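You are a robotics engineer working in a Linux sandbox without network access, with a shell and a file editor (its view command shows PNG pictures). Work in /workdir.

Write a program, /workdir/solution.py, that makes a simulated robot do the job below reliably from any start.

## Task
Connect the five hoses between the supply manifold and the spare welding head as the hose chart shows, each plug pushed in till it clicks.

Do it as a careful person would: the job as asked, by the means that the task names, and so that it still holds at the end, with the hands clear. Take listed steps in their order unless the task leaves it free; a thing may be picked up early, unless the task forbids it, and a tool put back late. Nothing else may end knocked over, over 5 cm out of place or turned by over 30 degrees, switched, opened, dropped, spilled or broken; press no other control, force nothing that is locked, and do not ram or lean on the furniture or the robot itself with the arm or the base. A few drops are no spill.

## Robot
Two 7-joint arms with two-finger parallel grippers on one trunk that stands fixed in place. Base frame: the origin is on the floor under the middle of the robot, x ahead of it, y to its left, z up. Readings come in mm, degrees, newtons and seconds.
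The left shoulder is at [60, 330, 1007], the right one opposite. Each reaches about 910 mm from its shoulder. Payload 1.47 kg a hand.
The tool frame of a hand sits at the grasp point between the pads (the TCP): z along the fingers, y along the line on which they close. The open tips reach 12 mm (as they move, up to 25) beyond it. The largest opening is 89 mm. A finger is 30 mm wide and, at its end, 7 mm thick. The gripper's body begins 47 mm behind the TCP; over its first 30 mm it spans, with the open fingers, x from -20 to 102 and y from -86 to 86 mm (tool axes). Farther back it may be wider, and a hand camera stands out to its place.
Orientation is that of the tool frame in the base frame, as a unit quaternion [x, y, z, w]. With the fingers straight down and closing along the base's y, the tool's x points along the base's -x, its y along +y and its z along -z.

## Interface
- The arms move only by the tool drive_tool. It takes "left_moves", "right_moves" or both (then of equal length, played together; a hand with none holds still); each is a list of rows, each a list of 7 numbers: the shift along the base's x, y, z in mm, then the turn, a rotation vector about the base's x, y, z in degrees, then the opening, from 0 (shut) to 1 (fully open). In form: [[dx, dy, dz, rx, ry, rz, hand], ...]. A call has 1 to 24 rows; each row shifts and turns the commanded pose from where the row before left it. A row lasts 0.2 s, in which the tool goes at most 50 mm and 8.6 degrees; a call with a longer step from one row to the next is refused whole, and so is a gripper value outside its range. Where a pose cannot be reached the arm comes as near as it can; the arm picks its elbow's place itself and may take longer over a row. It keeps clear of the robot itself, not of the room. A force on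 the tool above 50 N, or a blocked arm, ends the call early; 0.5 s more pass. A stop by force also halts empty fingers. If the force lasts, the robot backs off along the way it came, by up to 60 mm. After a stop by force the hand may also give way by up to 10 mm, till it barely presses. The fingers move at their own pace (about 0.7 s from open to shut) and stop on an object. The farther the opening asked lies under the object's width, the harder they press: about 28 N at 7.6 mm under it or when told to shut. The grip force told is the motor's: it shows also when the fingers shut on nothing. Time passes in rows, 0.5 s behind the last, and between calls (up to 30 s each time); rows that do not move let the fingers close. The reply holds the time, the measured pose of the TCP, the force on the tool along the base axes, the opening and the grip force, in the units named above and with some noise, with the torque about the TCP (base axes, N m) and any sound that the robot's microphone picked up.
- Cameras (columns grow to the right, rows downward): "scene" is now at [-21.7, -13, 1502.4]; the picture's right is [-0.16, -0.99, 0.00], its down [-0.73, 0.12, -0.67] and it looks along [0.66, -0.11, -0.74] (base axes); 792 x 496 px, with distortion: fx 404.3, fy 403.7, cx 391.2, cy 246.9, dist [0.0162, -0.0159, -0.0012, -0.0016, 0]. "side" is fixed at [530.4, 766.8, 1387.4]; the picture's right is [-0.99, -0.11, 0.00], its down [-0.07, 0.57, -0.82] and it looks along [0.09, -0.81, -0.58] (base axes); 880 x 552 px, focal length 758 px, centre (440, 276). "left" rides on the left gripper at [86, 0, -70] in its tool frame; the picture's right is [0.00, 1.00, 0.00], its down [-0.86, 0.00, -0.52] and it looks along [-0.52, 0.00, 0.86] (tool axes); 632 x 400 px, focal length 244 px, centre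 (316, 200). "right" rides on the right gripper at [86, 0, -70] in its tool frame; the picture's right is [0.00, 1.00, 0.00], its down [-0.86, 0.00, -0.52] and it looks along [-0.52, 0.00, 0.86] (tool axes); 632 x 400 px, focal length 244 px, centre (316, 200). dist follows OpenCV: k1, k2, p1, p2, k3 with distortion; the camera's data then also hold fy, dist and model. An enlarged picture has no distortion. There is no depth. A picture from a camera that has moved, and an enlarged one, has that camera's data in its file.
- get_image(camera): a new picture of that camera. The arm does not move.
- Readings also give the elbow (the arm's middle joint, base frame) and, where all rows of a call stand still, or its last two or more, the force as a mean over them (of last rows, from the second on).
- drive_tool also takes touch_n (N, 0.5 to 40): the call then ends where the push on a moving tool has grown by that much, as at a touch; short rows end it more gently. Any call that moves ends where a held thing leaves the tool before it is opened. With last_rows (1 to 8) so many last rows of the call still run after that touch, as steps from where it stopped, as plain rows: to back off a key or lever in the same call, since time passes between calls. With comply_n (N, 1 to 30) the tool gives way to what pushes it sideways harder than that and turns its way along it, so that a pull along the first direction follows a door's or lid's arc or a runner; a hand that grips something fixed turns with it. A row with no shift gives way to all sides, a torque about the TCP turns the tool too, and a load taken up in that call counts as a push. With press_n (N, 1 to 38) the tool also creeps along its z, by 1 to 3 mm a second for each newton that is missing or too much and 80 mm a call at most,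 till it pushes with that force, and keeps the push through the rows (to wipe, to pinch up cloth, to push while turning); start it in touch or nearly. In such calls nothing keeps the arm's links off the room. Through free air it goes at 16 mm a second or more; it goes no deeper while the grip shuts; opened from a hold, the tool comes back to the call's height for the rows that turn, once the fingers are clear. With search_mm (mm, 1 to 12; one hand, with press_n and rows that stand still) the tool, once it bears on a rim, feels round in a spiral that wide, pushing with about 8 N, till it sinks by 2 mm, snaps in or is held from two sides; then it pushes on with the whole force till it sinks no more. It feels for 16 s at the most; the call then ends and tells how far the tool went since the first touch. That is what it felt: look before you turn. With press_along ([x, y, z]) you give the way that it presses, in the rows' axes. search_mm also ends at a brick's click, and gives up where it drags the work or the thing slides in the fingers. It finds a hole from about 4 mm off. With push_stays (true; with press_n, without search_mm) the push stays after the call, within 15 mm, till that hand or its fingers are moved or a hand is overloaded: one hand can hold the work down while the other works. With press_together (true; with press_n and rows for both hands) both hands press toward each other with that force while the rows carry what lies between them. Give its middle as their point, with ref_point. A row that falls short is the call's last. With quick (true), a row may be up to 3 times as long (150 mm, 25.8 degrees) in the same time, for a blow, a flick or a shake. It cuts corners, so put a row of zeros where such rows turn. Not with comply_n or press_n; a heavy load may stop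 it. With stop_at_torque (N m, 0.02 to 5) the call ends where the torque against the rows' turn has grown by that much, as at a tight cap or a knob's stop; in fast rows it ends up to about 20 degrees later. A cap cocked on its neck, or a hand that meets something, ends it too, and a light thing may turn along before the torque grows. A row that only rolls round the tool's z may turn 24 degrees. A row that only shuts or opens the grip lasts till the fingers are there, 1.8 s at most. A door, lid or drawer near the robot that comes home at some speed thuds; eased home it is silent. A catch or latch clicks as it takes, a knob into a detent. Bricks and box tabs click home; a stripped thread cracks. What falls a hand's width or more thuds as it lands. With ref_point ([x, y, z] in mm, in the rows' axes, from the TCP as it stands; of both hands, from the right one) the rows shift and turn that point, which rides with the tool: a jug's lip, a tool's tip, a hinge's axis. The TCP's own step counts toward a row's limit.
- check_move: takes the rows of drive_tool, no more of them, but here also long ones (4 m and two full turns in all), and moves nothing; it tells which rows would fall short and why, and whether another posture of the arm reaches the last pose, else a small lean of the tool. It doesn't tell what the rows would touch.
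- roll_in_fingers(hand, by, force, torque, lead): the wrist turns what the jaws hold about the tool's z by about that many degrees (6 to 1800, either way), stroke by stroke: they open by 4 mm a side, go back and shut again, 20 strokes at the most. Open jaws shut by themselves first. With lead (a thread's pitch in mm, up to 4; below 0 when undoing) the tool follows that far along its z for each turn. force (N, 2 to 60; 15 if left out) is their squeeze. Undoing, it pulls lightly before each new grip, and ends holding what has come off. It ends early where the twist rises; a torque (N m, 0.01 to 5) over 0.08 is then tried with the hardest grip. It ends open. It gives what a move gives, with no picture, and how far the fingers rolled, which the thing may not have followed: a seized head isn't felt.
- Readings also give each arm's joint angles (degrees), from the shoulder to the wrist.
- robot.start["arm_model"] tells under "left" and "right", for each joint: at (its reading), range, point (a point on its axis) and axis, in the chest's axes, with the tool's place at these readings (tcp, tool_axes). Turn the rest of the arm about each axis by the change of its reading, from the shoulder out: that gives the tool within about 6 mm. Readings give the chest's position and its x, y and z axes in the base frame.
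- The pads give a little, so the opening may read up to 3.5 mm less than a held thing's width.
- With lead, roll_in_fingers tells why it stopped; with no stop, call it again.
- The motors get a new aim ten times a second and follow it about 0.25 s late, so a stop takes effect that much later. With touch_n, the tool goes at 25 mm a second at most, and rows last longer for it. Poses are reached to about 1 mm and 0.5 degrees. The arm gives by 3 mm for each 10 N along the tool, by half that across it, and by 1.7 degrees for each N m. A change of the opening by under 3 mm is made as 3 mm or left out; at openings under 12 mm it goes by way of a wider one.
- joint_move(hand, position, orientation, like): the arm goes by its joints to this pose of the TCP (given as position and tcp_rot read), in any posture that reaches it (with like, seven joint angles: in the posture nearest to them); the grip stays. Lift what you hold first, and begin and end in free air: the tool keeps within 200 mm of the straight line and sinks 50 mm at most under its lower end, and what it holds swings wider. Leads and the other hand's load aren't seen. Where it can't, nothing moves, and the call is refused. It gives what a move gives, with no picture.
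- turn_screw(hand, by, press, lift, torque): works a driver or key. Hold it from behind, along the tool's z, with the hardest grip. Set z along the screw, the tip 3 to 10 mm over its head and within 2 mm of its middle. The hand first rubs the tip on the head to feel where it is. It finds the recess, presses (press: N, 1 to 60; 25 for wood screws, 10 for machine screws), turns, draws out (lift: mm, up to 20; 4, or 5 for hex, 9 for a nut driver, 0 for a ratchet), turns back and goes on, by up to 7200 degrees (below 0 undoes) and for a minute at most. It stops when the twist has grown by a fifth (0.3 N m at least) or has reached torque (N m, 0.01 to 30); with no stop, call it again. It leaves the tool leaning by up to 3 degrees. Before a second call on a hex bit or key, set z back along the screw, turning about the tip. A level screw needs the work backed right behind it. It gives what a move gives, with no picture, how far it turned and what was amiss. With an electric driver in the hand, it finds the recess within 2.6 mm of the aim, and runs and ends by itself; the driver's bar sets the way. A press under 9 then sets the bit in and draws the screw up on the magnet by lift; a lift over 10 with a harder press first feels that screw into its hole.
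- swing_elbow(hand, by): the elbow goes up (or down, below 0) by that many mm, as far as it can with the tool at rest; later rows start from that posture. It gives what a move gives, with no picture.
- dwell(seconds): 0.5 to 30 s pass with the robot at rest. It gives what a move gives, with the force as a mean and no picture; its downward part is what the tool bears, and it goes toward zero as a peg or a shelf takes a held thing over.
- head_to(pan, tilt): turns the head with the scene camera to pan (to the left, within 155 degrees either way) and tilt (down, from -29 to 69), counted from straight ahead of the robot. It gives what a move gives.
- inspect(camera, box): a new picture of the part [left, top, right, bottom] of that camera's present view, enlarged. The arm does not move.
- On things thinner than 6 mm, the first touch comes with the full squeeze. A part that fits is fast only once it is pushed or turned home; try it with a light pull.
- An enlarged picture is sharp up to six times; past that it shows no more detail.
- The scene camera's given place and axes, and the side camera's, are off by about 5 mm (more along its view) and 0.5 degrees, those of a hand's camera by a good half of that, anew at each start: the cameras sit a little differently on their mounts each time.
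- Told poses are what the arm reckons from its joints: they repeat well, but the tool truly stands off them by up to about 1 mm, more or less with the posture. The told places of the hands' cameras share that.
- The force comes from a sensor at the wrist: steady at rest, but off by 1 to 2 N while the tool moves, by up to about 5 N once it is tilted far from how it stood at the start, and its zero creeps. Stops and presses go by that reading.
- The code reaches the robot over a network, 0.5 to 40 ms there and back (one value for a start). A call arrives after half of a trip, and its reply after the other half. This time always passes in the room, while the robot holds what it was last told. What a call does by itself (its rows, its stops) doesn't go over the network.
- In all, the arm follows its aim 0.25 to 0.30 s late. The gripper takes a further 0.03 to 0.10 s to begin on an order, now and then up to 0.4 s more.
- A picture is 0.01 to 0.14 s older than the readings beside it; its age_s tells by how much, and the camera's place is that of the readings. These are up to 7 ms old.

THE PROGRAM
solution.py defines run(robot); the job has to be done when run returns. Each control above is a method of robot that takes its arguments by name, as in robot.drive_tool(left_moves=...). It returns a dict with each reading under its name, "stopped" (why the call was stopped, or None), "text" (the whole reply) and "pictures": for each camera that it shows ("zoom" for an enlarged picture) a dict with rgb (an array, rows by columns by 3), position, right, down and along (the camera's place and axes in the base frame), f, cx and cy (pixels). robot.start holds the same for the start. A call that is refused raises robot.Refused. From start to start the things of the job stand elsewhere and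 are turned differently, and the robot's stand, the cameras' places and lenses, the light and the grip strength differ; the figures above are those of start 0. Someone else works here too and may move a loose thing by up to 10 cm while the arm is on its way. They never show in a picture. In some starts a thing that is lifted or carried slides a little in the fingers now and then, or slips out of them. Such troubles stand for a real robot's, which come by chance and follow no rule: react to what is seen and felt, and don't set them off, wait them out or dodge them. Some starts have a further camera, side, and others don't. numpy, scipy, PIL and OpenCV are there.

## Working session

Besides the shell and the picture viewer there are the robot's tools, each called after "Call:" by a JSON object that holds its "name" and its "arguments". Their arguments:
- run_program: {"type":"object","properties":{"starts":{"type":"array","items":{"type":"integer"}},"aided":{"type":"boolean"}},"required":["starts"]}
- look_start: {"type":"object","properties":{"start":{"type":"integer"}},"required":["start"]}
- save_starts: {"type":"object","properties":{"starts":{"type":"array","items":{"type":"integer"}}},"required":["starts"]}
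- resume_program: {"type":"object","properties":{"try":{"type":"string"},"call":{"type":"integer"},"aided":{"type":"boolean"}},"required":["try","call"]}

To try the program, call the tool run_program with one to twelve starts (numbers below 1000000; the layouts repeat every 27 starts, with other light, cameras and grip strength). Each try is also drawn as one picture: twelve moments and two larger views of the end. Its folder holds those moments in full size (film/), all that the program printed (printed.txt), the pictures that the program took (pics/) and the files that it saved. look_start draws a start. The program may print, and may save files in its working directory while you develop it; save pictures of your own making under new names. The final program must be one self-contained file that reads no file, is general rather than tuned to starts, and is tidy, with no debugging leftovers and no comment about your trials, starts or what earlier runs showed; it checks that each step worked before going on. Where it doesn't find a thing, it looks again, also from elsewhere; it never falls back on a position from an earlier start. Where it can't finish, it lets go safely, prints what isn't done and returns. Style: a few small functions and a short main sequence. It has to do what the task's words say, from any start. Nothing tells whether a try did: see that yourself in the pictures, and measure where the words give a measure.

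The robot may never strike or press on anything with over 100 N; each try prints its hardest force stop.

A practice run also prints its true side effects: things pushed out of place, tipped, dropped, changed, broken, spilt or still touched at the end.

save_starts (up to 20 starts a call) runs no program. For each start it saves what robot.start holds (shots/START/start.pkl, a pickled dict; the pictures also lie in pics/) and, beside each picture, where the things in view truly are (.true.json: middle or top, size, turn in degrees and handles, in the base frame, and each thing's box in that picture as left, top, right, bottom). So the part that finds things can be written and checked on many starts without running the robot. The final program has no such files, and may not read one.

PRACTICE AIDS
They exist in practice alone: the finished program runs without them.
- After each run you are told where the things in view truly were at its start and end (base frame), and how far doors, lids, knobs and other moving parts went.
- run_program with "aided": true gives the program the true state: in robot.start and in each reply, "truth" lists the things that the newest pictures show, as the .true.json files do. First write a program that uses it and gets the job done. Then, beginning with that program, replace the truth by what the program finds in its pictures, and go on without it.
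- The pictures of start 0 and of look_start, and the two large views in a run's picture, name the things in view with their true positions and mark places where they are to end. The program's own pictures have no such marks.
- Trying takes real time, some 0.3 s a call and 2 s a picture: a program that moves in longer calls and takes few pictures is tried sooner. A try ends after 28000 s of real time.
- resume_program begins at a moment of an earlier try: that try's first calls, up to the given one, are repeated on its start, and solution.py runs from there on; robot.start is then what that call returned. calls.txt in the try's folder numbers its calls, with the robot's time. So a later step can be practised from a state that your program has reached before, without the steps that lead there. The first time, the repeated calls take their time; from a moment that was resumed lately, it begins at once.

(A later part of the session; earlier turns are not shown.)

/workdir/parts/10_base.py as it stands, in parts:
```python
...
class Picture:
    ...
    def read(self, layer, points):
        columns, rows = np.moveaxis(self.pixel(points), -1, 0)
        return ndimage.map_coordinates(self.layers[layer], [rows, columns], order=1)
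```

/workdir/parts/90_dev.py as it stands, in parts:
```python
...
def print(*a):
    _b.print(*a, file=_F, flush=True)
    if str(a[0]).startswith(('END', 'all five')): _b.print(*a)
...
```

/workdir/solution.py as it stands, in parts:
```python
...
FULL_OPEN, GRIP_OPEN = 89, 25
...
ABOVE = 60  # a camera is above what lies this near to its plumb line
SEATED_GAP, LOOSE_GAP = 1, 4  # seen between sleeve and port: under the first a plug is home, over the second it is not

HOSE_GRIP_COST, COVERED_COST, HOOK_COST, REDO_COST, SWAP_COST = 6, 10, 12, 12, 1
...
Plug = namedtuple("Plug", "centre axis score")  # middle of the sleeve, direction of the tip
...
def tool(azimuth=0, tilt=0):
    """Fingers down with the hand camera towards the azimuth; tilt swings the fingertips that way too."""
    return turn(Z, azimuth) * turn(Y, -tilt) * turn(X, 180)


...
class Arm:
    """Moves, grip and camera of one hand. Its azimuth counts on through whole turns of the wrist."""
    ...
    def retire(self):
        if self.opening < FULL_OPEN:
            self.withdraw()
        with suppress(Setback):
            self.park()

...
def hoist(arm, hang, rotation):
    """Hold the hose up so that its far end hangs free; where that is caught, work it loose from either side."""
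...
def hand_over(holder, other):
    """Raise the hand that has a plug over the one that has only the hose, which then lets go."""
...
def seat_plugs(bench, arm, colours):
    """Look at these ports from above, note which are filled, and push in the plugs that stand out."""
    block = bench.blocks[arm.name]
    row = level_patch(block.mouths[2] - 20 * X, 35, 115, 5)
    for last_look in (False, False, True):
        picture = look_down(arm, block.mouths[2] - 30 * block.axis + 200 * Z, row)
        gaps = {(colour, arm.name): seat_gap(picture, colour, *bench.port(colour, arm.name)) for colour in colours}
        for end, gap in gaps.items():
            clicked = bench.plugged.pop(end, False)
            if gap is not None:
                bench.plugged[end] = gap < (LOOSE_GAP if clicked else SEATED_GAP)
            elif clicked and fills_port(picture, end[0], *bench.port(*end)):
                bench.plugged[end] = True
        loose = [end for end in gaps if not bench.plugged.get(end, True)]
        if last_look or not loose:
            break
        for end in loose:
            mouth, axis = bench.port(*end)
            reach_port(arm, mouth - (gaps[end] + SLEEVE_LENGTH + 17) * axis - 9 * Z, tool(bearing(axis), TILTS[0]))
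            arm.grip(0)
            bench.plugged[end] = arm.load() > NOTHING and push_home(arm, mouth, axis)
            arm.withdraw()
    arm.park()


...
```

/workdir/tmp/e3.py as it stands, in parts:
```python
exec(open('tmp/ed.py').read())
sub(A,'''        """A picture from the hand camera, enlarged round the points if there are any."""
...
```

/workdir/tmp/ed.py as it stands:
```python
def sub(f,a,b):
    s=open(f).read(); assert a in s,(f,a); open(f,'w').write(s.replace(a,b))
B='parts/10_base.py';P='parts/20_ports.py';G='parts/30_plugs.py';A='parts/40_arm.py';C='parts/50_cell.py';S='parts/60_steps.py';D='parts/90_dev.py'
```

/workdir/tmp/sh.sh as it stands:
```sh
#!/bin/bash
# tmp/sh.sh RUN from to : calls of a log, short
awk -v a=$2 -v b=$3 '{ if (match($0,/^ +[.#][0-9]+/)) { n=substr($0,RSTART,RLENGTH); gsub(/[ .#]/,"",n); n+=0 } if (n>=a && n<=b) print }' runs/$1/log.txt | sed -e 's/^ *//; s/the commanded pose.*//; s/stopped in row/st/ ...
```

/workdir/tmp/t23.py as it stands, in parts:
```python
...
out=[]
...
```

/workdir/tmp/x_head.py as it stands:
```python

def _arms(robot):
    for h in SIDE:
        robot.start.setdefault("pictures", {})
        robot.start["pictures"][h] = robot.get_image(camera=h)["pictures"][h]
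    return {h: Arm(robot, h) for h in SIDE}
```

View /workdir/tmp/a.png

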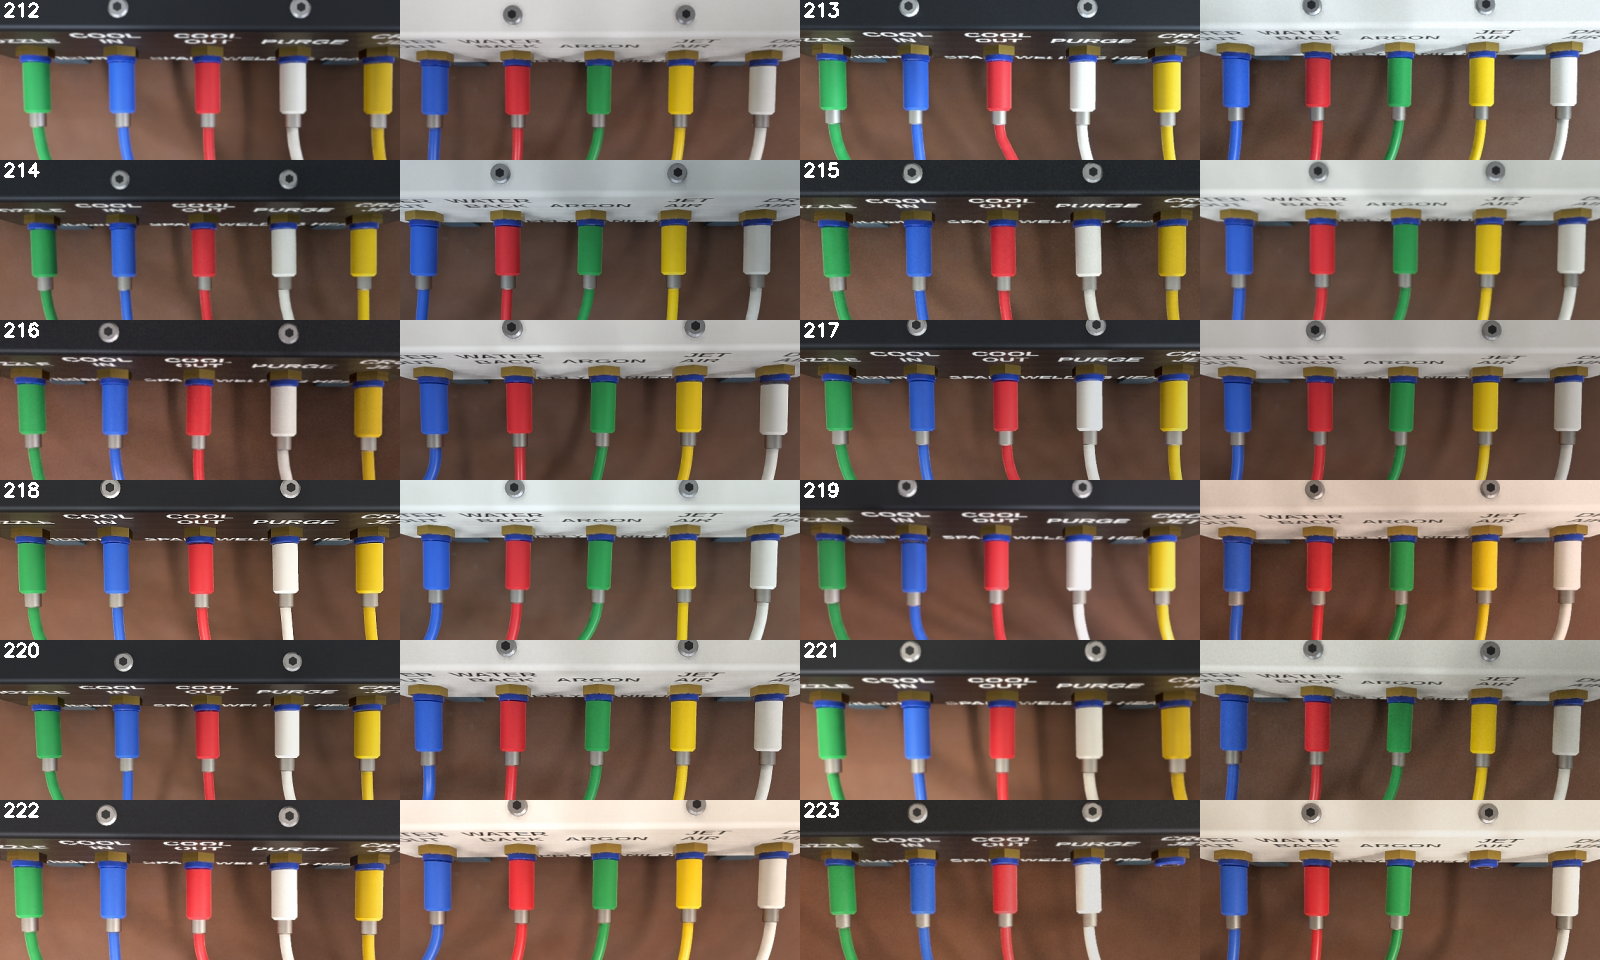

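View /workdir/runs/041_start223/film.png

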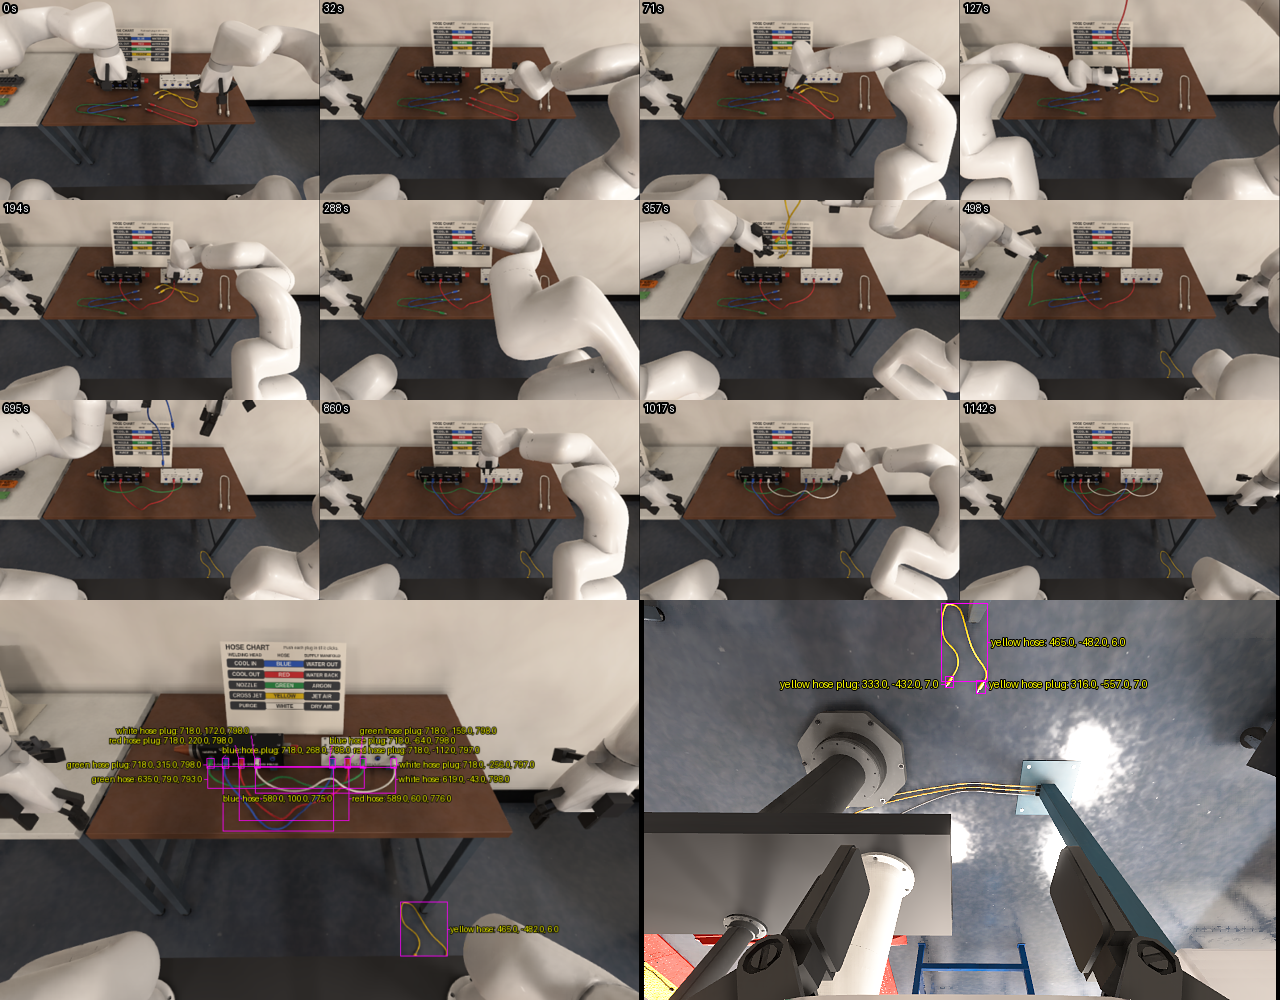

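```bash
cd /workdir && cat > tmp/uncl.py <<'E'
import re,glob
for f in sorted(glob.glob('runs/0[23][0-9]_start*/log.txt')):
    if int(f.split('/')[1][:3])<28: continue
    L=open(f).read().split('\n')
    for i,l in enumerate(L):
        if 'push_home -> False' in l:
            j=i
            while 'P29' in L[j-1] or 'P1 ' in L[j-1] or 'P25' in L[j-1] or 'SOUND' in L[j-1]: j-=1
            xs=[re.search(r'-> \[(\S+),',k).group(1) for k in L[j-1:i] if '-> [' in k]
            gap=re.search(r'gap(\S+)',L[i-1]).group(1)
            hand=L[i-1].split()[2]
            nxt=[]
            for k in L[i+1:i+60]:
                if 'best_spot' in k: break
                if 'seat_gap' in k: nxt.append('gap '+k.split('->')[1].strip()[:4])
                if 'push_home' in k: nxt.append('push '+k.split('->')[1].strip())
                if 'inspect' in k and 'scene' not in k: nxt.append(re.sub(r'\.0|[ \']','',k[k.find('['):])[:60] if '[' in k else '[]')
            print(f.split('/')[1],l.split()[0],hand,'g'+gap,'snapbefore' if any('snap' in k for k in L[j-3:j]) else '',' '.join(xs),'|',' '.join(nxt)[:170])
E
python3 tmp/uncl.py | cut -c1-290; echo; grep -c "push_home -> True" runs/0[23][0-9]_start*/log.txt | awk -F: '$1>"runs/028"{s+=$2} END{print s}'
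```

```text
028_start0 #97 r g13.6  697.9 697.4 | [(g,[508,-66,425],3),(g,[722,-56,834],137)] gap None
028_start1 #153 l g13.6  694.9 694.6 | [(r,[711,219,797],92),(r,[681,-112,802],91)] push True [(r,[711,219,797],92)] gap 6.99 push False [(r,[711,219,797],94)] gap 7.60 push False [(r,[711,219,797],93)] gap 7.
028_start1 #174 l g5.1  672.3 668.8 | [(r,[711,219,797],94)] gap 7.60 push False [(r,[711,219,797],93)] gap 7.19
028_start1 #183 l g5.1  672.4 670.1 | [(r,[711,219,797],93)] gap 7.19
028_start1 #301 l g13.6  701.4 701.1 | [(r,[711,219,797],94),(y,[680,-207,800],92),(y,[713,124,797] push True [(r,[711,219,797],94),(y,[713,124,797],92)] gap 4.99 push False [(r,[711,219,797],94),(y,[713,124,7
028_start1 #321 l g5.1  674.0 671.0 | [(r,[711,219,797],94),(y,[713,124,797],92)] gap 5.19 push False [(r,[711,219,797],94),(y,[713,124,797],92)] gap 6.00
028_start1 #330 l g5.1  674.2 670.5 | [(r,[711,219,797],94),(y,[713,124,797],92)] gap 6.00
028_start10 #375 l g4.9  679.3 676.4 | push False push False [] gap 2.00 gap 2.60 gap 1.60 gap 3.00 gap 2.60 push False push False push False push False
028_start10 #382 l g4.9  679.5 676.8 | push False [] gap 2.00 gap 2.60 gap 1.60 gap 3.00 gap 2.60 push False push False push False push False push False
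028_start10 #389 l g5.2  679.7 675.3 | [] gap 2.00 gap 2.60 gap 1.60 gap 3.00 gap 2.60 push False push False push False push False push False
028_start10 #398 l g4.9  679.4 675.8 | push False push False push False push False
028_start10 #405 l g5.2  679.3 675.0 | push False push False push False
028_start10 #412 l g5.2  678.5 675.7 | push False push False
028_start10 #419 l g4.9  679.4 676.4 | push False
028_start10 #426 l g4.9  679.5 676.4 | 
028_start13 #128 r g14.0  700.2 698.8 | [(b,[712,-64,797],92)] gap 4.80 push False [(b,[712,-64,797],92)] gap 4.60 push False [(b,[713,-64,797],92)] gap 4.79
028_start13 #138 r g5.2  673.7 669.1 | [(b,[712,-64,797],92)] gap 4.60 push False [(b,[713,-64,797],92)] gap 4.79
028_start13 #147 r g5.2  673.7 669.3 | [(b,[713,-64,797],92)] gap 4.79
028_start13 #375 r g4.9  673.3 670.1 | [(b,[712,-64,797],92),(r,[717,220,798],91)] gap 5.00 gap -0.2 gap -0.3 gap -0.3 gap -0.2 push False [(b,[712,-64,797],92),(r,[717,220,798],91)] gap 4.39 gap -0.3 gap -0.7
028_start13 #384 r g4.9  673.9 670.3 | [(b,[712,-64,797],92),(r,[717,220,798],91)] gap 4.39 gap -0.3 gap -0.7 gap -0.5 gap -0.7
028_start13 #398 l g4.9  678.9 676.1 | [(b,[712,-64,797],92)] gap 0.60 gap 1.20 gap 0.80 gap 1.20 gap 1.20 [(b,[712,-64,797],92)] gap 4.80 gap -0.1 gap -0.3 gap -0.2 gap -0.2 push False [(b,[712,-64,797],93)] 
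028_start13 #410 r g4.9  674.0 670.3 | [(b,[712,-64,797],93)] gap 4.80 gap -0.2 gap -0.3 gap -0.3 gap -0.2 push False [(b,[713,-64,797],93)] gap 4.79 gap 0.0 gap -0.2 gap 1.06 gap -7.1
028_start13 #419 r g5.2  674.4 669.6 | [(b,[713,-64,797],93)] gap 4.79 gap 0.0 gap -0.2 gap 1.06 gap -7.1
028_start13 #436 r g4.9  673.9 671.3 | [(b,[712,-64,797],93)] gap 4.99 gap 2.84 gap -0.2 gap -0.2 gap -0.1 push False [(b,[712,-64,797],93)] gap 4.80 gap 3.55 gap -0.3 gap -0.1 gap -0.1
028_start13 #445 r g4.9  673.8 670.0 | [(b,[712,-64,797],93)] gap 4.80 gap 3.55 gap -0.3 gap -0.1 gap -0.1
028_start17 #337 r g14.1  706.7 706.1 | [(w,[715,-256,798],90)] gap 2.40 push True [] gap -0.3
028_start4 #199 l g14.0  690.4 690.1 | [(b,[713,268,798],90),(b,[681,-65,797],92),(y,[435,40,7],90) push True [(b,[713,267,798],90),(y,[435,40,7],90),(y,[246,-79,8],94)] gap 5.40 push False [(b,[712,268,797],9
028_start4 #220 l g7.6  673.5 670.7 | [(b,[712,268,797],92),(y,[435,40,7],90),(y,[246,-79,8],94)] gap 6.80 push False [(b,[712,269,797],92),(y,[435,40,7],90),(y,[246,-79,8],94)] gap 6.40
028_start4 #229 l g7.6  673.7 669.7 | [(b,[712,269,797],92),(y,[435,40,7],90),(y,[246,-79,8],94)] gap 6.40
028_start4 #331 l g13.6  706.7 705.9 | [(b,[712,267,798],90),(y,[435,40,7],90),(y,[246,-79,8],94),( push True [(b,[712,267,798],90),(y,[435,40,7],90),(y,[246,-79,8],94),( gap 3.00 push True [(b,[712,267,798],9
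028_start4 #375 l g7.6  672.5 668.9 | [(b,[711,268,797],93),(y,[435,40,7],90),(y,[246,-79,8],94)] gap 7.40 gap 0.80 gap 0.80 gap None gap 0.80 push False [(b,[712,269,797],92),(y,[435,40,7],90),(y,[246,-79,8]
028_start4 #384 l g7.6  673.2 669.3 | [(b,[712,269,797],92),(y,[435,40,7],90),(y,[246,-79,8],94)] gap 6.60 gap 0.80 gap 0.60 gap None gap 0.80 [(b,[712,269,797],92),(y,[435,40,7],90),(y,[246,-79,8],94)] gap -
028_start4 #411 l g7.6  673.7 670.6 | [(b,[712,268,798],90),(y,[435,40,7],90),(y,[246,-79,8],94)] gap 6.20 gap 1.00 gap 1.00 gap None gap 1.00 push False [(b,[713,268,798],89),(y,[435,40,7],90),(y,[246,-79,8]
028_start4 #420 l g7.6  674.6 670.9 | [(b,[713,268,798],89),(y,[435,40,7],90),(y,[246,-79,8],94)] gap 6.19 gap 1.40 gap 1.40 gap None gap 1.40 [(b,[713,268,798],89),(y,[435,40,7],90),(y,[246,-79,8],94)] gap -
028_start4 #447 l g7.6  674.1 670.5 | 
028_start5 #118 l g13.9  699.5 699.0 | [(b,[683,-64,799],89),(b,[713,268,797],92),(r,[718,-112,797] push True [(b,[712,268,797],92),(r,[718,-112,797],92)] gap 5.39 push False [(b,[712,268,797],93),(r,[718,-112
028_start5 #139 l g4.8  674.0 670.3 | [(b,[712,268,797],93),(r,[718,-112,797],92)] gap 5.59 push False [(b,[712,268,797],92),(r,[718,-112,797],92)] gap 5.59
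028_start5 #148 l g4.8  673.9 670.6 | [(b,[712,268,797],92),(r,[718,-112,797],92)] gap 5.59
028_start5 #222 r g13.6  699.0 697.9 | [(b,[712,268,797],93),(r,[718,-112,797],92),(y,[713,-207,798 gap 4.20 push False [(b,[712,268,797],93),(r,[718,-112,797],92),(y,[713,-207,798 gap 4.40 push False [(b,[712
028_start5 #232 r g4.8  674.6 671.5 | [(b,[712,268,797],93),(r,[718,-112,797],92),(y,[713,-207,798 gap 4.40 push False [(b,[712,268,797],93),(r,[718,-112,797],92),(y,[713,-207,798 gap 4.59
028_start5 #241 r g4.8  674.6 671.1 | [(b,[712,268,797],93),(r,[718,-112,797],92),(y,[713,-207,798 gap 4.59
028_start5 #287 l g13.9  699.6 699.2 | [(b,[712,268,797],93),(r,[718,-112,797],92),(g,[712,315,798] push False [(b,[712,268,797],93),(r,[718,-112,797],92),(g,[712,315,798] gap 5.59 push False [(b,[712,268,797]
028_start5 #298 r g13.6  697.4 696.5 | [(b,[712,268,797],93),(r,[718,-112,797],92),(g,[712,315,798] gap 5.59 push False [(b,[712,268,797],93),(r,[718,-112,797],92),(g,[711,315,797] gap 6.60 push False [(b,[712
028_start5 #309 l g4.8  673.1 670.1 | [(b,[712,268,797],93),(r,[718,-112,797],92),(g,[711,315,797] gap 6.60 push False [(b,[712,268,797],93),(r,[718,-112,797],92),(g,[712,315,797] gap 6.40 [(b,[712,268,797],9
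028_start5 #318 l g4.8  673.2 670.1 | [(b,[712,268,797],93),(r,[718,-112,797],92),(g,[712,315,797] gap 6.40 [(b,[712,268,797],93),(r,[718,-112,797],92),(g,[712,315,797] gap 4.80 push False [(b,[712,268,797],9
028_start5 #330 r g4.8  673.8 671.0 | [(b,[712,268,797],93),(r,[718,-112,797],92),(g,[711,315,797] gap 5.80 push False [(b,[712,268,797],93),(r,[718,-112,797],92),(g,[711,315,797] gap 5.60
028_start5 #339 r g4.8  674.0 671.2 | [(b,[712,268,797],93),(r,[718,-112,797],92),(g,[711,315,797] gap 5.60
028_start5 #407 l g4.8  673.7 670.1 | push False [(b,[712,268,797],93),(r,[718,-112,797],92),(g,[712,315,798] gap 5.79 gap 0.39 gap 5.59 gap -0.3 gap -0.1 push False push False [(b,[712,268,797],93),(r,[718,-
028_start5 #414 l g4.8  673.6 670.6 | [(b,[712,268,797],93),(r,[718,-112,797],92),(g,[712,315,798] gap 5.79 gap 0.39 gap 5.59 gap -0.3 gap -0.1 push False push False [(b,[712,268,797],93),(r,[718,-112,797],92
028_start5 #423 l g4.8  673.6 670.6 | push False [(b,[712,268,797],93),(r,[718,-112,797],92),(g,[713,315,798] gap 5.99 gap 0.39 gap 5.39 gap -0.1 gap -5.3 [(b,[712,268,797],93),(r,[718,-112,797],92),(g,[713,3
028_start5 #430 l g4.8  674.2 671.1 | [(b,[712,268,797],93),(r,[718,-112,797],92),(g,[713,315,798] gap 5.99 gap 0.39 gap 5.39 gap -0.1 gap -5.3 [(b,[712,268,797],93),(r,[718,-112,797],92),(g,[713,315,798] gap
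028_start5 #442 r g4.8  673.6 671.1 | push False [(b,[712,268,797],93),(r,[718,-112,797],92),(g,[713,315,798] gap 7.10 gap 0.40 gap 5.60 gap 4.40 gap -0.5 push False push False [(b,[712,268,797],93),(r,[718,-
028_start5 #449 r g5.1  674.4 670.8 | [(b,[712,268,797],93),(r,[718,-112,797],92),(g,[713,315,798] gap 7.10 gap 0.40 gap 5.60 gap 4.40 gap -0.5 push False push False [(b,[712,268,797],93),(r,[718,-112,797],92
028_start5 #458 r g5.1  674.1 670.3 | push False [(b,[712,268,797],93),(r,[718,-112,797],92),(g,[713,315,798] gap 0.19 gap 0.60 gap 5.40 gap 4.79 gap -0.3
028_start5 #465 r g4.8  674.2 670.9 | [(b,[712,268,797],93),(r,[718,-112,797],92),(g,[713,315,798] gap 0.19 gap 0.60 gap 5.40 gap 4.79 gap -0.3
028_start8 #223 l g14.1  697.9 697.1 | [(g,[683,-160,796],90),(g,[712,315,797],93)] push True [(g,[711,315,797],92)] gap 5.80 push False [(g,[712,315,797],92)] gap 5.40 push False [(g,[712,315,797],92)] gap 5.
028_start8 #242 l g4.8  673.0 669.7 | [(g,[712,315,797],92)] gap 5.40 push False [(g,[712,315,797],92)] gap 5.60
028_start8 #251 l g4.8  673.3 670.0 | [(g,[712,315,797],92)] gap 5.60
028_start8 #318 l g4.8  673.2 670.4 | [(g,[712,315,797],93)] gap -0.8 gap -0.4 gap 5.00 gap -0.3 gap -0.6 push False [(g,[712,316,797],93)] gap -0.6 gap -0.4 gap 5.20 gap -0.4 gap -0.4 [(g,[712,316,797],93)] 
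028_start8 #327 l g4.8  673.5 670.9 | [(g,[712,316,797],93)] gap -0.6 gap -0.4 gap 5.20 gap -0.4 gap -0.4 [(g,[712,316,797],93)] gap 0.40 gap 0.60 gap 0.20 gap 0.20 gap -0.4
028_start8 #344 l g4.8  673.1 671.0 | [(g,[712,316,797],93)] gap -0.6 gap -0.1 gap 5.20 gap -2.8 gap 7.10 push False [(g,[712,316,797],93)] gap -0.3 gap 3.55 gap 5.19 gap -3.5 gap 7.10 [(g,[712,316,797],93)] 
028_start8 #353 l g4.8  673.3 670.9 | [(g,[712,316,797],93)] gap -0.3 gap 3.55 gap 5.19 gap -3.5 gap 7.10 [(g,[712,316,797],93)] gap 0.40 gap 0.60 gap 0.20 gap 0.20 gap -1.7
028_start8 #370 l g4.8  673.1 670.6 | [(g,[712,316,797],93)] gap -0.8 gap -0.4 gap 5.00 gap -0.4 gap -0.6 push False [(g,[712,315,797],93)] gap -0.8 gap -0.4 gap 5.00 gap -0.2 gap -0.4 [(g,[712,315,797],93)] 
028_start8 #379 l g4.8  673.2 670.7 | [(g,[712,315,797],93)] gap -0.8 gap -0.4 gap 5.00 gap -0.2 gap -0.4 [(g,[712,315,797],93)] gap 0.40 gap 0.59 gap 0.20 gap 0.20 gap 0.20
031_start16 #364 r g13.9  702.9 706.1 707.5 704.6 709.0 703.4 706.1 705.4 | [(w,[715,-256,798],90)] gap 2.60 push True [] gap -0.1
031_start22 #164 l g13.7  687.6 693.3 696.0 701.2 703.7 701.2 702.4 699.7 | [(y,[682,-207,798],89)] push True [(y,[718,-208,797],92)] gap None
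031_start22 #395 r g13.7  695.1 697.4 699.1 698.1 702.4 702.0 705.1 704.0 | [(w,[692,-237,796],80)] gap None
032_start30 #293 r g13.7  693.9 695.1 696.2 693.9 697.5 693.9 696.1 695.1 | [(b,[717,-64,798],89)] gap None
032_start33 #240 r g13.9  690.1 696.1 699.9 700.3 704.3 699.7 702.0 701.8 | [(g,[291,313,7],90),(g,[374,421,7],90)] gap None
032_start36 #358 l g13.6  693.3 694.0 695.0 693.8 696.7 695.3 696.8 696.0 | [(w,[677,-257,797],91)] push False [(w,[715,-256,798],90)] gap None [(w,[715,-256,798],90)] gap 2.40 push True [] gap -0.5
032_start36 #373 r g13.9  703.6 707.0 708.4 705.8 709.9 704.3 707.2 706.3 | [(w,[715,-256,798],90)] gap None [(w,[715,-256,798],90)] gap 2.40 push True [] gap -0.5
032_start37 #342 r g14.0  696.7 702.3 705.7 705.7 709.6 704.3 706.8 705.9 | [(w,[715,-256,798],90)] gap 2.80 push True [] gap -0.5
032_start38 #162 l g13.9  696.2 707.3 708.6 705.5 710.2 704.0 707.1 706.2 | [(y,[683,-208,798],89)] push True [] gap None
032_start39 #374 l g14.0  702.2 706.1 707.7 704.9 709.1 703.9 706.5 705.7 | [(w,[684,-255,799],91),(w,[715,172,798],91)] push True [(w,[715,172,798],91)] gap 3.20 push True [] gap 8.88
032_start50 #294 r g13.7  695.9 703.5 704.5 703.9 706.5 702.7 705.0 704.4 | [(g,[650,-152,753],62)] gap None
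033_start51 #332 r g13.4  689.1 689.6 690.9 689.2 692.6 690.3 692.0 691.6 | [] gap None
033_start52 #331 l g14.0  689.9 690.5 691.4 689.6 693.2 690.7 692.8 692.1 | [(g,[680,-160,803],86)] push False [] gap None [] gap None
033_start52 #345 r g13.7  688.1 688.6 690.1 688.1 691.8 689.0 691.1 690.4 | [] gap None [] gap None
033_start58 #421 r g13.2  686.8 698.0 698.7 697.2 699.8 696.7 697.9 697.4 | [(b,[619,100,751],104),(r,[717,220,798],91),(g,[628,77,770], gap None
034_start71 #364 r g14.0  699.1 701.3 703.0 703.8 710.0 704.8 707.4 705.6 | [] gap None
034_start71 #474 r g14.0  705.1 707.1 708.7 705.9 710.4 704.6 707.2 706.3 | [(r,[718,220,797],92),(w,[713,-255,798],91)] gap 3.80 push True [(r,[718,220,797],92)] gap -0.9
034_start73 #629 l g0.0  685.9 686.2 687.0 686.2 701.0 697.4 699.2 698.7 | [(w,[682,-256,797],90)] push True [] gap None
034_start79 #462 r g14.1  696.6 705.1 706.7 704.0 707.9 702.8 705.0 704.6 | [(w,[716,-256,798],91)] gap 1.59 push True [] gap -0.8
034_start85 #578 l g13.7  698.1 700.8 701.9 701.6 702.8 702.9 703.4 703.4 | [(r,[681,-112,797],88)] push True [] gap None
035_start111 #213 r g14.0  699.3 706.7 708.3 705.1 709.7 703.7 706.8 705.5 | [] gap None
035_start139 #196 l g13.9  681.4 682.0 682.7 681.9 685.3 695.6 697.4 693.0 | [(b,[706,274,759],36),(b,[682,-64,797],87)] push True [(b,[704,278,760],29)] gap 0.80
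035_start139 #497 l g13.6  694.3 696.5 698.4 696.5 701.1 697.9 701.0 698.7 | [(b,[704,278,760],29),(r,[718,220,797],92),(y,[717,124,798], push True [(b,[704,278,760],29),(r,[718,220,797],92),(y,[717,124,798], gap None
035_start139 #1057 l g13.6  696.9 698.8 700.2 697.3 702.3 696.7 699.5 695.7 | [(b,[684,-64,798],91),(r,[717,220,798],91),(g,[717,315,798], push True [(r,[717,220,798],91),(g,[717,315,798],91),(g,[717,-159,798] gap None
035_start31 #350 l g13.9  697.5 699.3 705.0 706.1 710.6 704.5 707.7 706.6 | [(b,[218,445,7],90),(b,[117,409,11],102),(y,[681,-207,796],8 push True [(b,[218,445,7],90),(b,[117,409,11],102)] gap None
035_start46 #677 r g13.6  696.2 705.9 707.7 704.9 709.4 703.4 706.0 705.2 | [(g,[672,-159,753],63),(y,[643,-378,753],98)] gap None
035_start57 #287 l g14.1  699.7 705.5 707.0 703.9 708.9 702.5 705.5 704.4 | [(y,[684,-208,797],90)] push True [] gap None
035_start88 #186 l g13.6  691.9 693.4 700.7 700.4 706.0 702.1 705.7 704.5 | [(g,[597,177,753],90),(y,[682,-208,798],89)] push True [(g,[597,177,753],90)] gap None
036_start39 #253 l g14.0  695.0 697.7 699.5 704.2 710.1 705.1 707.9 705.8 | [(r,[683,-113,799],90)] push True [] gap None

814
```

```bash
cd /workdir && cat > tmp/presses.py <<'E'
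import sys,glob,re
for run in sys.argv[1:]:
  for d in sorted(glob.glob(f'runs/{run}_start*')):
    L=[l.split() for l in open(d+'/calls.txt') if re.match(r'\d+ ',l)]
    t=[float(l[1]) for l in L]; k=[l[3] for l in L]
    dt=[0]+[b-a for a,b in zip(t,t[1:])]
    runs=[];n=0
    for i in range(len(L)):
        if k[i]=='drive_tool' and 2.05<=dt[i]<=2.35: n+=1
        else:
            if n>=3: runs.append(f'{n}@{L[i][0]}' if n>=7 else str(n))
            n=0
    print(d.split('/')[1],' '.join(runs))
E
python3 tmp/presses.py 040 041; awk '$1>=130 && $1<=215' runs/041_start223/calls.txt | awk '{printf "%s:%s%s ", $1,$2,($4=="drive_tool"?"":$4)}'; echo; ls runs/041_start223/pics/*.png | sed 's/.*\///' | sed -n 20,70p | tr '\n' ' '
```

```text
040_start200 3 3 3 3 5 3 4 4 3 3
040_start201 3 3 3 3 3 3 3 3 3 4
040_start202 3 4 3 3 3 3 3 4 3 3
040_start203 3 5 3 3 3 3 4 4 3 3
040_start204 4 3 3 4 3 3 3 5 3 7@579 3
040_start205 3 4 3 4 3 7@270 3 3 3 3 3
040_start206 4 3 3 4 3 5 3 3 3 3
040_start207 7@86 3 4 3 3 3 3 3 3 3 3
040_start208 7@111 4 3 3 3 3 3 7@510 4 4 5 3 3 3
040_start209 3 3 3 3 3 3 3 3 3 3
040_start210 3 3 3 3 3 3 5 3 3 3
040_start211 3 6 3 3 3 3 3 4 3 3
041_start212 3 4 5 3 3 3 3 5 5 3
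041_start213 3 3 5 3 3 3 4 3 3 3
041_start214 3 3 3 3 3 3 3 5 4 3
041_start215 5 3 5 3 3 3 3 4 3 3
041_start216 3 3 4 3 3 3 3 3 5 7@427
041_start217 3 3 3 4 3 3 3 3 3 7@404 3
041_start218 3 5 3 3 3 3 4 3 3 3
041_start219 7@120 5 3 3 4 7@347 3 3 3 4 4 7@562 3 5 3
041_start220 3 5 3 3 3 4 3 3 3 3
041_start221 3 3 3 3 3 3 4 3 3 3
041_start222 3 3 3 3 3 3 3 3 6 3
041_start223 3 3 3 6 3 3 3 3
130:296.0 131:297.1dwell 132:297.1inspect 133:299.3 134:300.3dwell 135:300.4inspect 136:303.1 137:304.1dwell 138:304.1inspect 139:306.1 140:307.1dwell 141:307.1inspect 142:309.6 143:310.6dwell 144:310.7inspect 145:313.3 146:314.4dwell 147:314.4inspect 148:317.2 149:318.2dwell 150:318.2inspect 151:320.2 152:321.2dwell 153:321.3inspect 154:326.3 155:329.8joint_move 156:334.0 157:338.5dwell 158:342.4 159:343.4dwell 160:343.4inspect 161:346.3 162:347.3dwell 163:347.3inspect 164:350.4 165:351.5dwell 166:351.5inspect 167:354.4 168:355.4dwell 169:355.4inspect 170:357.1 171:361.8 172:362.9 173:363.9 174:368.1 175:371.7 176:377.6 177:382.1dwell 178:385.8 179:386.8dwell 180:386.9inspect 181:389.7 182:390.7dwell 183:390.8inspect 184:393.9 185:395.0dwell 186:395.0inspect 187:397.9 188:398.9dwell 189:398.9inspect 190:401.5 191:405.4 192:406.6 193:414.4 194:415.3 195:416.2 196:420.4 197:422.2 198:424.2 199:435.0 200:440.2 201:447.8 202:449.0 203:453.2 204:457.4 205:458.1 206:458.2inspect 207:458.3inspect 208:461.4 209:462.4dwell 210:462.5get_image 211:466.4 212:467.4dwell 213:467.5inspect 214:469.5 215:470.5dwell 
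074_zoom.png 078_zoom.png 081_zoom.png 095_zoom.png 109_zoom.png 122_zoom.png 123_zoom.png 126_right.png 144_zoom.png 148_zoom.png 151_zoom.png 154_zoom.png 161_zoom.png 164_zoom.png 168_zoom.png 171_zoom.png 174_zoom.png 177_zoom.png 180_zoom.png 184_zoom.png 192_zoom.png 195_zoom.png 198_zoom.png 201_zoom.png 214_zoom.png 217_zoom.png 220_zoom.png 224_zoom.png 243_zoom.png 244_zoom.png 247_left.png 250_zoom.png 253_zoom.png 272_zoom.png 275_zoom.png 278_zoom.png 281_zoom.png 292_zoom.png 304_zoom.png 319_zoom.png 320_zoom.png 323_left.png 340_zoom.png 343_zoom.png 346_zoom.png 349_zoom.png 365_zoom.png 368_zoom.png 371_zoom.png 374_zoom.png 378_zoom.png 
```

```bash
cd /workdir && cp solution.py old/solution_v11.py && cat > tmp/e.py <<'E'
exec(open('tmp/ed.py').read())
sub(B,'''SEATED_GAP, LOOSE_GAP = 1, 4  # seen between sleeve and port: under the first a plug is home, over the second it is not
''','''LOOSE_GAP = 4  # a plug that stands out this far has come loose since its click
''')
sub(S,'''                bench.plugged[end] = gap < (LOOSE_GAP if clicked else SEATED_GAP)
''','''                bench.plugged[end] = clicked and gap < LOOSE_GAP
''')
sub(S,'''note which are filled, and push in the plugs that stand out."""''','''note which are filled, and push on plugs that have not clicked or stand out."""''')
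E
python3 tmp/e.py
cat > tmp/x1.py <<'E'
def _run(robot):
    robot.start = dict(robot.start)
    arms = _arms(robot); l, r = arms["left"], arms["right"]
    for a in (l, r):
        print(a.name, a.position, a.gap, a.azimuth, a.joints)
        a.opening = 0 if a.gap < 20 else FULL_OPEN
        if a.gap > 12.5 and a.opening == 0: a.plug = Plug(np.array([7., 0, 21]), X, 1)
    robot.head_to(pan=0, tilt=35)
    global drive
    d0 = drive
    def drive(rows, **o):
        rep = d0(rows, **o)
        robot.get_image(camera="scene")
        return rep
    robot.get_image(camera="scene")
    other, holder = sorted(arms.values(), key=Arm.load)
    with suppress(Setback):
        hand_over(holder, other)
        other.retire()
        hoist(holder, holder.hang, tool(-45 * holder.side, 75))
E
cat parts/[0-9]*.py tmp/x_head.py tmp/x1.py > solution.py; python3 -m py_compile solution.py; awk '($1>=110 && $1<=150) || ($1>=338 && $1<=378) || ($1>=553 && $1<=592)' runs/041_start219/calls.txt | awk '{printf "%s:%.1f%s ", $1,$2-p,($4=="drive_tool"?"":substr($4,1,3)); p=$2}'
```

```text
110:235.8 111:1.1 112:3.7 113:2.1 114:2.1 115:2.2 116:2.1 117:2.2 118:2.1 119:2.1 120:1.0 121:4.1 122:3.5 123:1.0dwe 124:0.1ins 125:1.2 126:1.1 127:2.6 128:2.1 129:2.2 130:2.1 131:2.1 132:2.2 133:2.5 134:4.9 135:3.4 136:3.5 137:1.0dwe 138:0.0ins 139:2.9 140:0.0ins 141:0.1ins 142:4.5 143:1.0dwe 144:0.0get 145:1.3 146:1.0dwe 147:0.0ins 148:1.4 149:1.0dwe 150:0.0ins 338:485.0 339:3.5 340:2.2 341:2.1 342:2.1 343:2.2 344:2.1 345:2.1 346:2.2 347:1.3 348:4.2 349:3.1 350:1.1dwe 351:0.0ins 352:1.2 353:1.1 354:2.1 355:3.5 356:2.1 357:2.2 358:2.1 359:1.8 360:4.2 361:3.0 362:2.8 363:1.0dwe 364:0.0ins 365:3.0 366:0.0ins 367:0.1ins 368:4.9 369:3.3 370:1.1 371:2.9 372:3.8 373:1.5 374:3.0 375:8.6 376:0.7 377:10.1 378:7.4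 553:443.0 554:3.3 555:2.2 556:2.1 557:2.2 558:2.1 559:2.1 560:2.2 561:2.1 562:1.0 563:4.2 564:3.8 565:1.0dwe 566:0.0ins 567:1.2 568:1.2 569:3.5 570:2.1 571:2.2 572:2.1 573:1.9 574:4.2 575:2.9 576:2.7 577:1.0dwe 578:0.0ins 579:3.7 580:0.0ins 581:0.1ins 582:4.6 583:3.3 584:1.0 585:2.9 586:3.8 587:1.5 588:3.0 589:8.5 590:1.5 591:10.2 592:8.1 
```

Call:
{"name": "resume_program", "arguments": {"try": "041_start223", "call": 192, "aided": true}}

```text
start 223: the program ran to its end; ended at 450 s after 20 calls; force stops 0; side effects: yellow hose a on the floor; yellow hose b on the floor; picture: runs/042_start223/film.png
truly, at the start (base frame, mm): blue hose middle [601.0, 273.0, 745.0]; blue hose plug middle [671.0, 125.0, 747.0], turned -161.0 degrees; blue hose plug middle [607.0, 106.0, 747.0], turned -175.0 degrees; red hose middle [524.0, -118.0, 743.0]; red hose plug middle [568.0, 41.0, 747.0], turned -24.0 degrees; red hose plug middle [610.0, 22.0, 747.0], turned -24.0 degrees; green hose middle [576.0, 341.0, 746.0]; green hose plug middle [597.0, 177.0, 753.0], turned -9.0 degrees; green hose plug middle [503.0, 184.0, 747.0], turned -18.0 degrees; yellow hose middle [664.0, -151.0, 747.0]; yellow hose plug middle [667.0, -33.0, 747.0], turned 53.0 degrees; yellow hose plug middle [703.0, -4.0, 747.0], turned 38.0 degrees; white hose middle [697.0, -444.0, 744.0]; white hose plug middle [534.0, -423.0, 747.0], turned 115.0 degrees; white hose plug middle [546.0, -379.0, 747.0], turned -143.0 degrees
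truly, at the end (base frame, mm): blue hose middle [601.0, 273.0, 745.0]; blue hose plug middle [671.0, 125.0, 747.0], turned -161.0 degrees; blue hose plug middle [607.0, 106.0, 747.0], turned -175.0 degrees; red hose middle [586.0, 58.0, 782.0]; red hose plug middle [718.0, -112.0, 797.0], turned -74.0 degrees; red hose plug middle [718.0, 220.0, 798.0], turned -90.0 degrees; green hose middle [576.0, 341.0, 746.0]; green hose plug middle [597.0, 177.0, 753.0], turned -9.0 degrees; green hose plug middle [503.0, 184.0, 747.0], turned -18.0 degrees; yellow hose middle [239.0, -365.0, 7.0]; yellow hose plug middle [377.0, -383.0, 7.0], turned -78.0 degrees; yellow hose plug middle [313.0, -523.0, 7.0], turned -101.0 degrees; white hose middle [697.0, -444.0, 744.0]; white hose plug middle [534.0, -423.0, 747.0], turned 115.0 degrees; white hose plug middle [546.0, -379.0, 747.0], turned -143.0 degrees
END calls 20 clock 449.8 real 1064
```

```bash
cd /workdir; W=230 tmp/sh.sh 042_start223 0 99 q
```

```text
.1 get_image left p0 [('r',[718,-112,797],93),('g',[597,177,753],90),('y',[672,35,975],43),('y',[687,23,886],52)]
.2 get_image right p1 [('r',[718,-112,797],93),('g',[597,177,753],90),('y',[672,35,975],43),('y',[687,24,886],52)]
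left [658. 42.1 997.8] 14 87.92331180647219 [-28.9 25.6 58.5 112.1 38.1 11.5 71. ]
right [ 611.1 -39.4 1175.1] 5.1 44.728857944885185 [ -52.4 -17.7 70.2 115.5 108.4 32.5 -100.7]
.3 head_to None [('r',[718,-112,797],93),('g',[597,177,753],90),('y',[672,35,975],43),('y',[687,23,886],51)]
.4 get_image scene p2 [('r',[718,-112,797],93),('g',[597,177,753],90),('y',[672,35,975],43),('y',[687,23,886],51)]
.5 t416 l n24 d[-46.1 55.6 117.3] T7 -> [612.9,97.1,1115.1] F[1.3,-1.5,-1.8] gap14 q[-8,7,36,94,-16,58,104] 
.5 t416 r n24 d[ -1.1 -58.2 -168.1] T7 -> [611.2,-97.6,1007] F[-0.3,0.3,1.3] gap5.5 q[-83,-51,86,107,58,57,54] 
.6 t417 l n1 d[-1.9 2.3 4.9] T7 -> [610.1,98.9,1119.8] F[1.4,-2.1,-2.2] gap14 q[-7,7,36,93,-18,60,104] 
.6 t417 r n1 d[-0. -2.4 -7. ] T7 -> [611,-99.6,1001.1] F[-0.3,0.5,1.5] gap5.5 q[-84,-52,86,106,58,58,60] 
.7 get_image scene p3 [('r',[718,-112,797],93),('g',[597,177,753],90),('y',[625,110,1099],89),('y',[655,129,987],80)]
.8 t418 r n1 d[0. 0. 0.] -> [611.5,-99.9,1000.2] F[-0.2,-0.5,0.9] gap25.7 q[-84,-52,87,106,58,58,60] 
.9 get_image scene p4 [('r',[718,-112,797],93),('g',[597,177,753],90),('y',[625,110,1099],89),('y',[731,-24,863],51)]
.10 t422 r n10 d[-38.2 -0.1 81.5] T7 -> [573.1,-99.8,1081.7] F[0.1,-1,0.3] gap25.4 q[-76,-50,74,104,51,68,62] 
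.11 get_image scene p5 [('r',[718,-112,797],93),('g',[597,177,753],90),('y',[625,110,1100],89),('y',[683,-64,880],45)]
.12 t424 r n12 d[-233.1 -380.2 -81.7] -> [457.2,-290.6,1040.1] F[0.2,-1,0.4] gap88.5 q[-58,-44,49,131,37,71,10] ['st 7 (left hand): the held thing left the tool; 
.13 get_image scene p6 [('r',[718,-112,797],93),('g',[597,177,753],90),('y',[396,-395,388],29),('y',[293,-449,416],41)]
#13 t424 RAISE the right hand did not arrive (st 7 (left hand): the held 
#14 t426 SOUND ['heard: thud,thud,thud']
.14 t426 r n6 d[-117.2 -189.4 -40.1] -> [339.5,-480.3,999.6] F[0.1,-0.8,0.2] gap88.5 q[-59,-35,25,140,15,73,-42] ['heard: thud,thud,thud']
.15 get_image scene p7 [('r',[718,-112,797],93),('g',[597,177,753],90),('y',[377,-383,7],90),('y',[313,-523,7],90)]
.16 t436 l n24 d[ -0.1 -39.3 233.5] T7 -> [610.8,61.4,1352.6] F[1.3,-0.1,-0.7] gap0 q[-10,-2,32,83,22,46,8] 
.17 t442 l n12 d[ -0. -19.6 116.7] T7 -> [611,41.8,1468.3] F[1.3,-0.4,-0.2] gap0 q[-8,2,32,71,34,38,-34] 
.18 get_image scene p8 [('r',[718,-112,797],93),('g',[597,177,753],90),('y',[377,-383,7],90),('y',[313,-523,7],90)]
#18 t442 RAISE the hose slipped from the left hand
.19 t450 l n18 d[ -50. -150. -80.] T7 -> [560.1,-107.5,1389.2] F[1.2,-0.1,-0.2] gap0 q[4,3,38,87,7,16,-9] 
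.20 get_image scene p9 [('r',[718,-112,797],93),('g',[597,177,753],90),('y',[377,-383,7],90),('y',[313,-523,7],90)]
#20 t450 RAISE the hose slipped from the left hand
END calls 20 clock 449.8 real 1064
```

```bash
cd /workdir && python3 - <<'E'
import glob,cv2,numpy as np
fs=sorted(glob.glob('runs/042_start223/pics/*_scene.png'),key=lambda f:int(f.split('/')[-1].split('_')[0]))[-8:]
ims=[cv2.resize(cv2.imread(f)[90:390,180:620],None,fx=1.6,fy=1.6,interpolation=cv2.INTER_CUBIC) for f in fs[:4]]
cv2.imwrite('tmp/a.png',np.vstack([np.hstack(ims[:2]),np.hstack(ims[2:])]))
E
```

```text
(no output)
```

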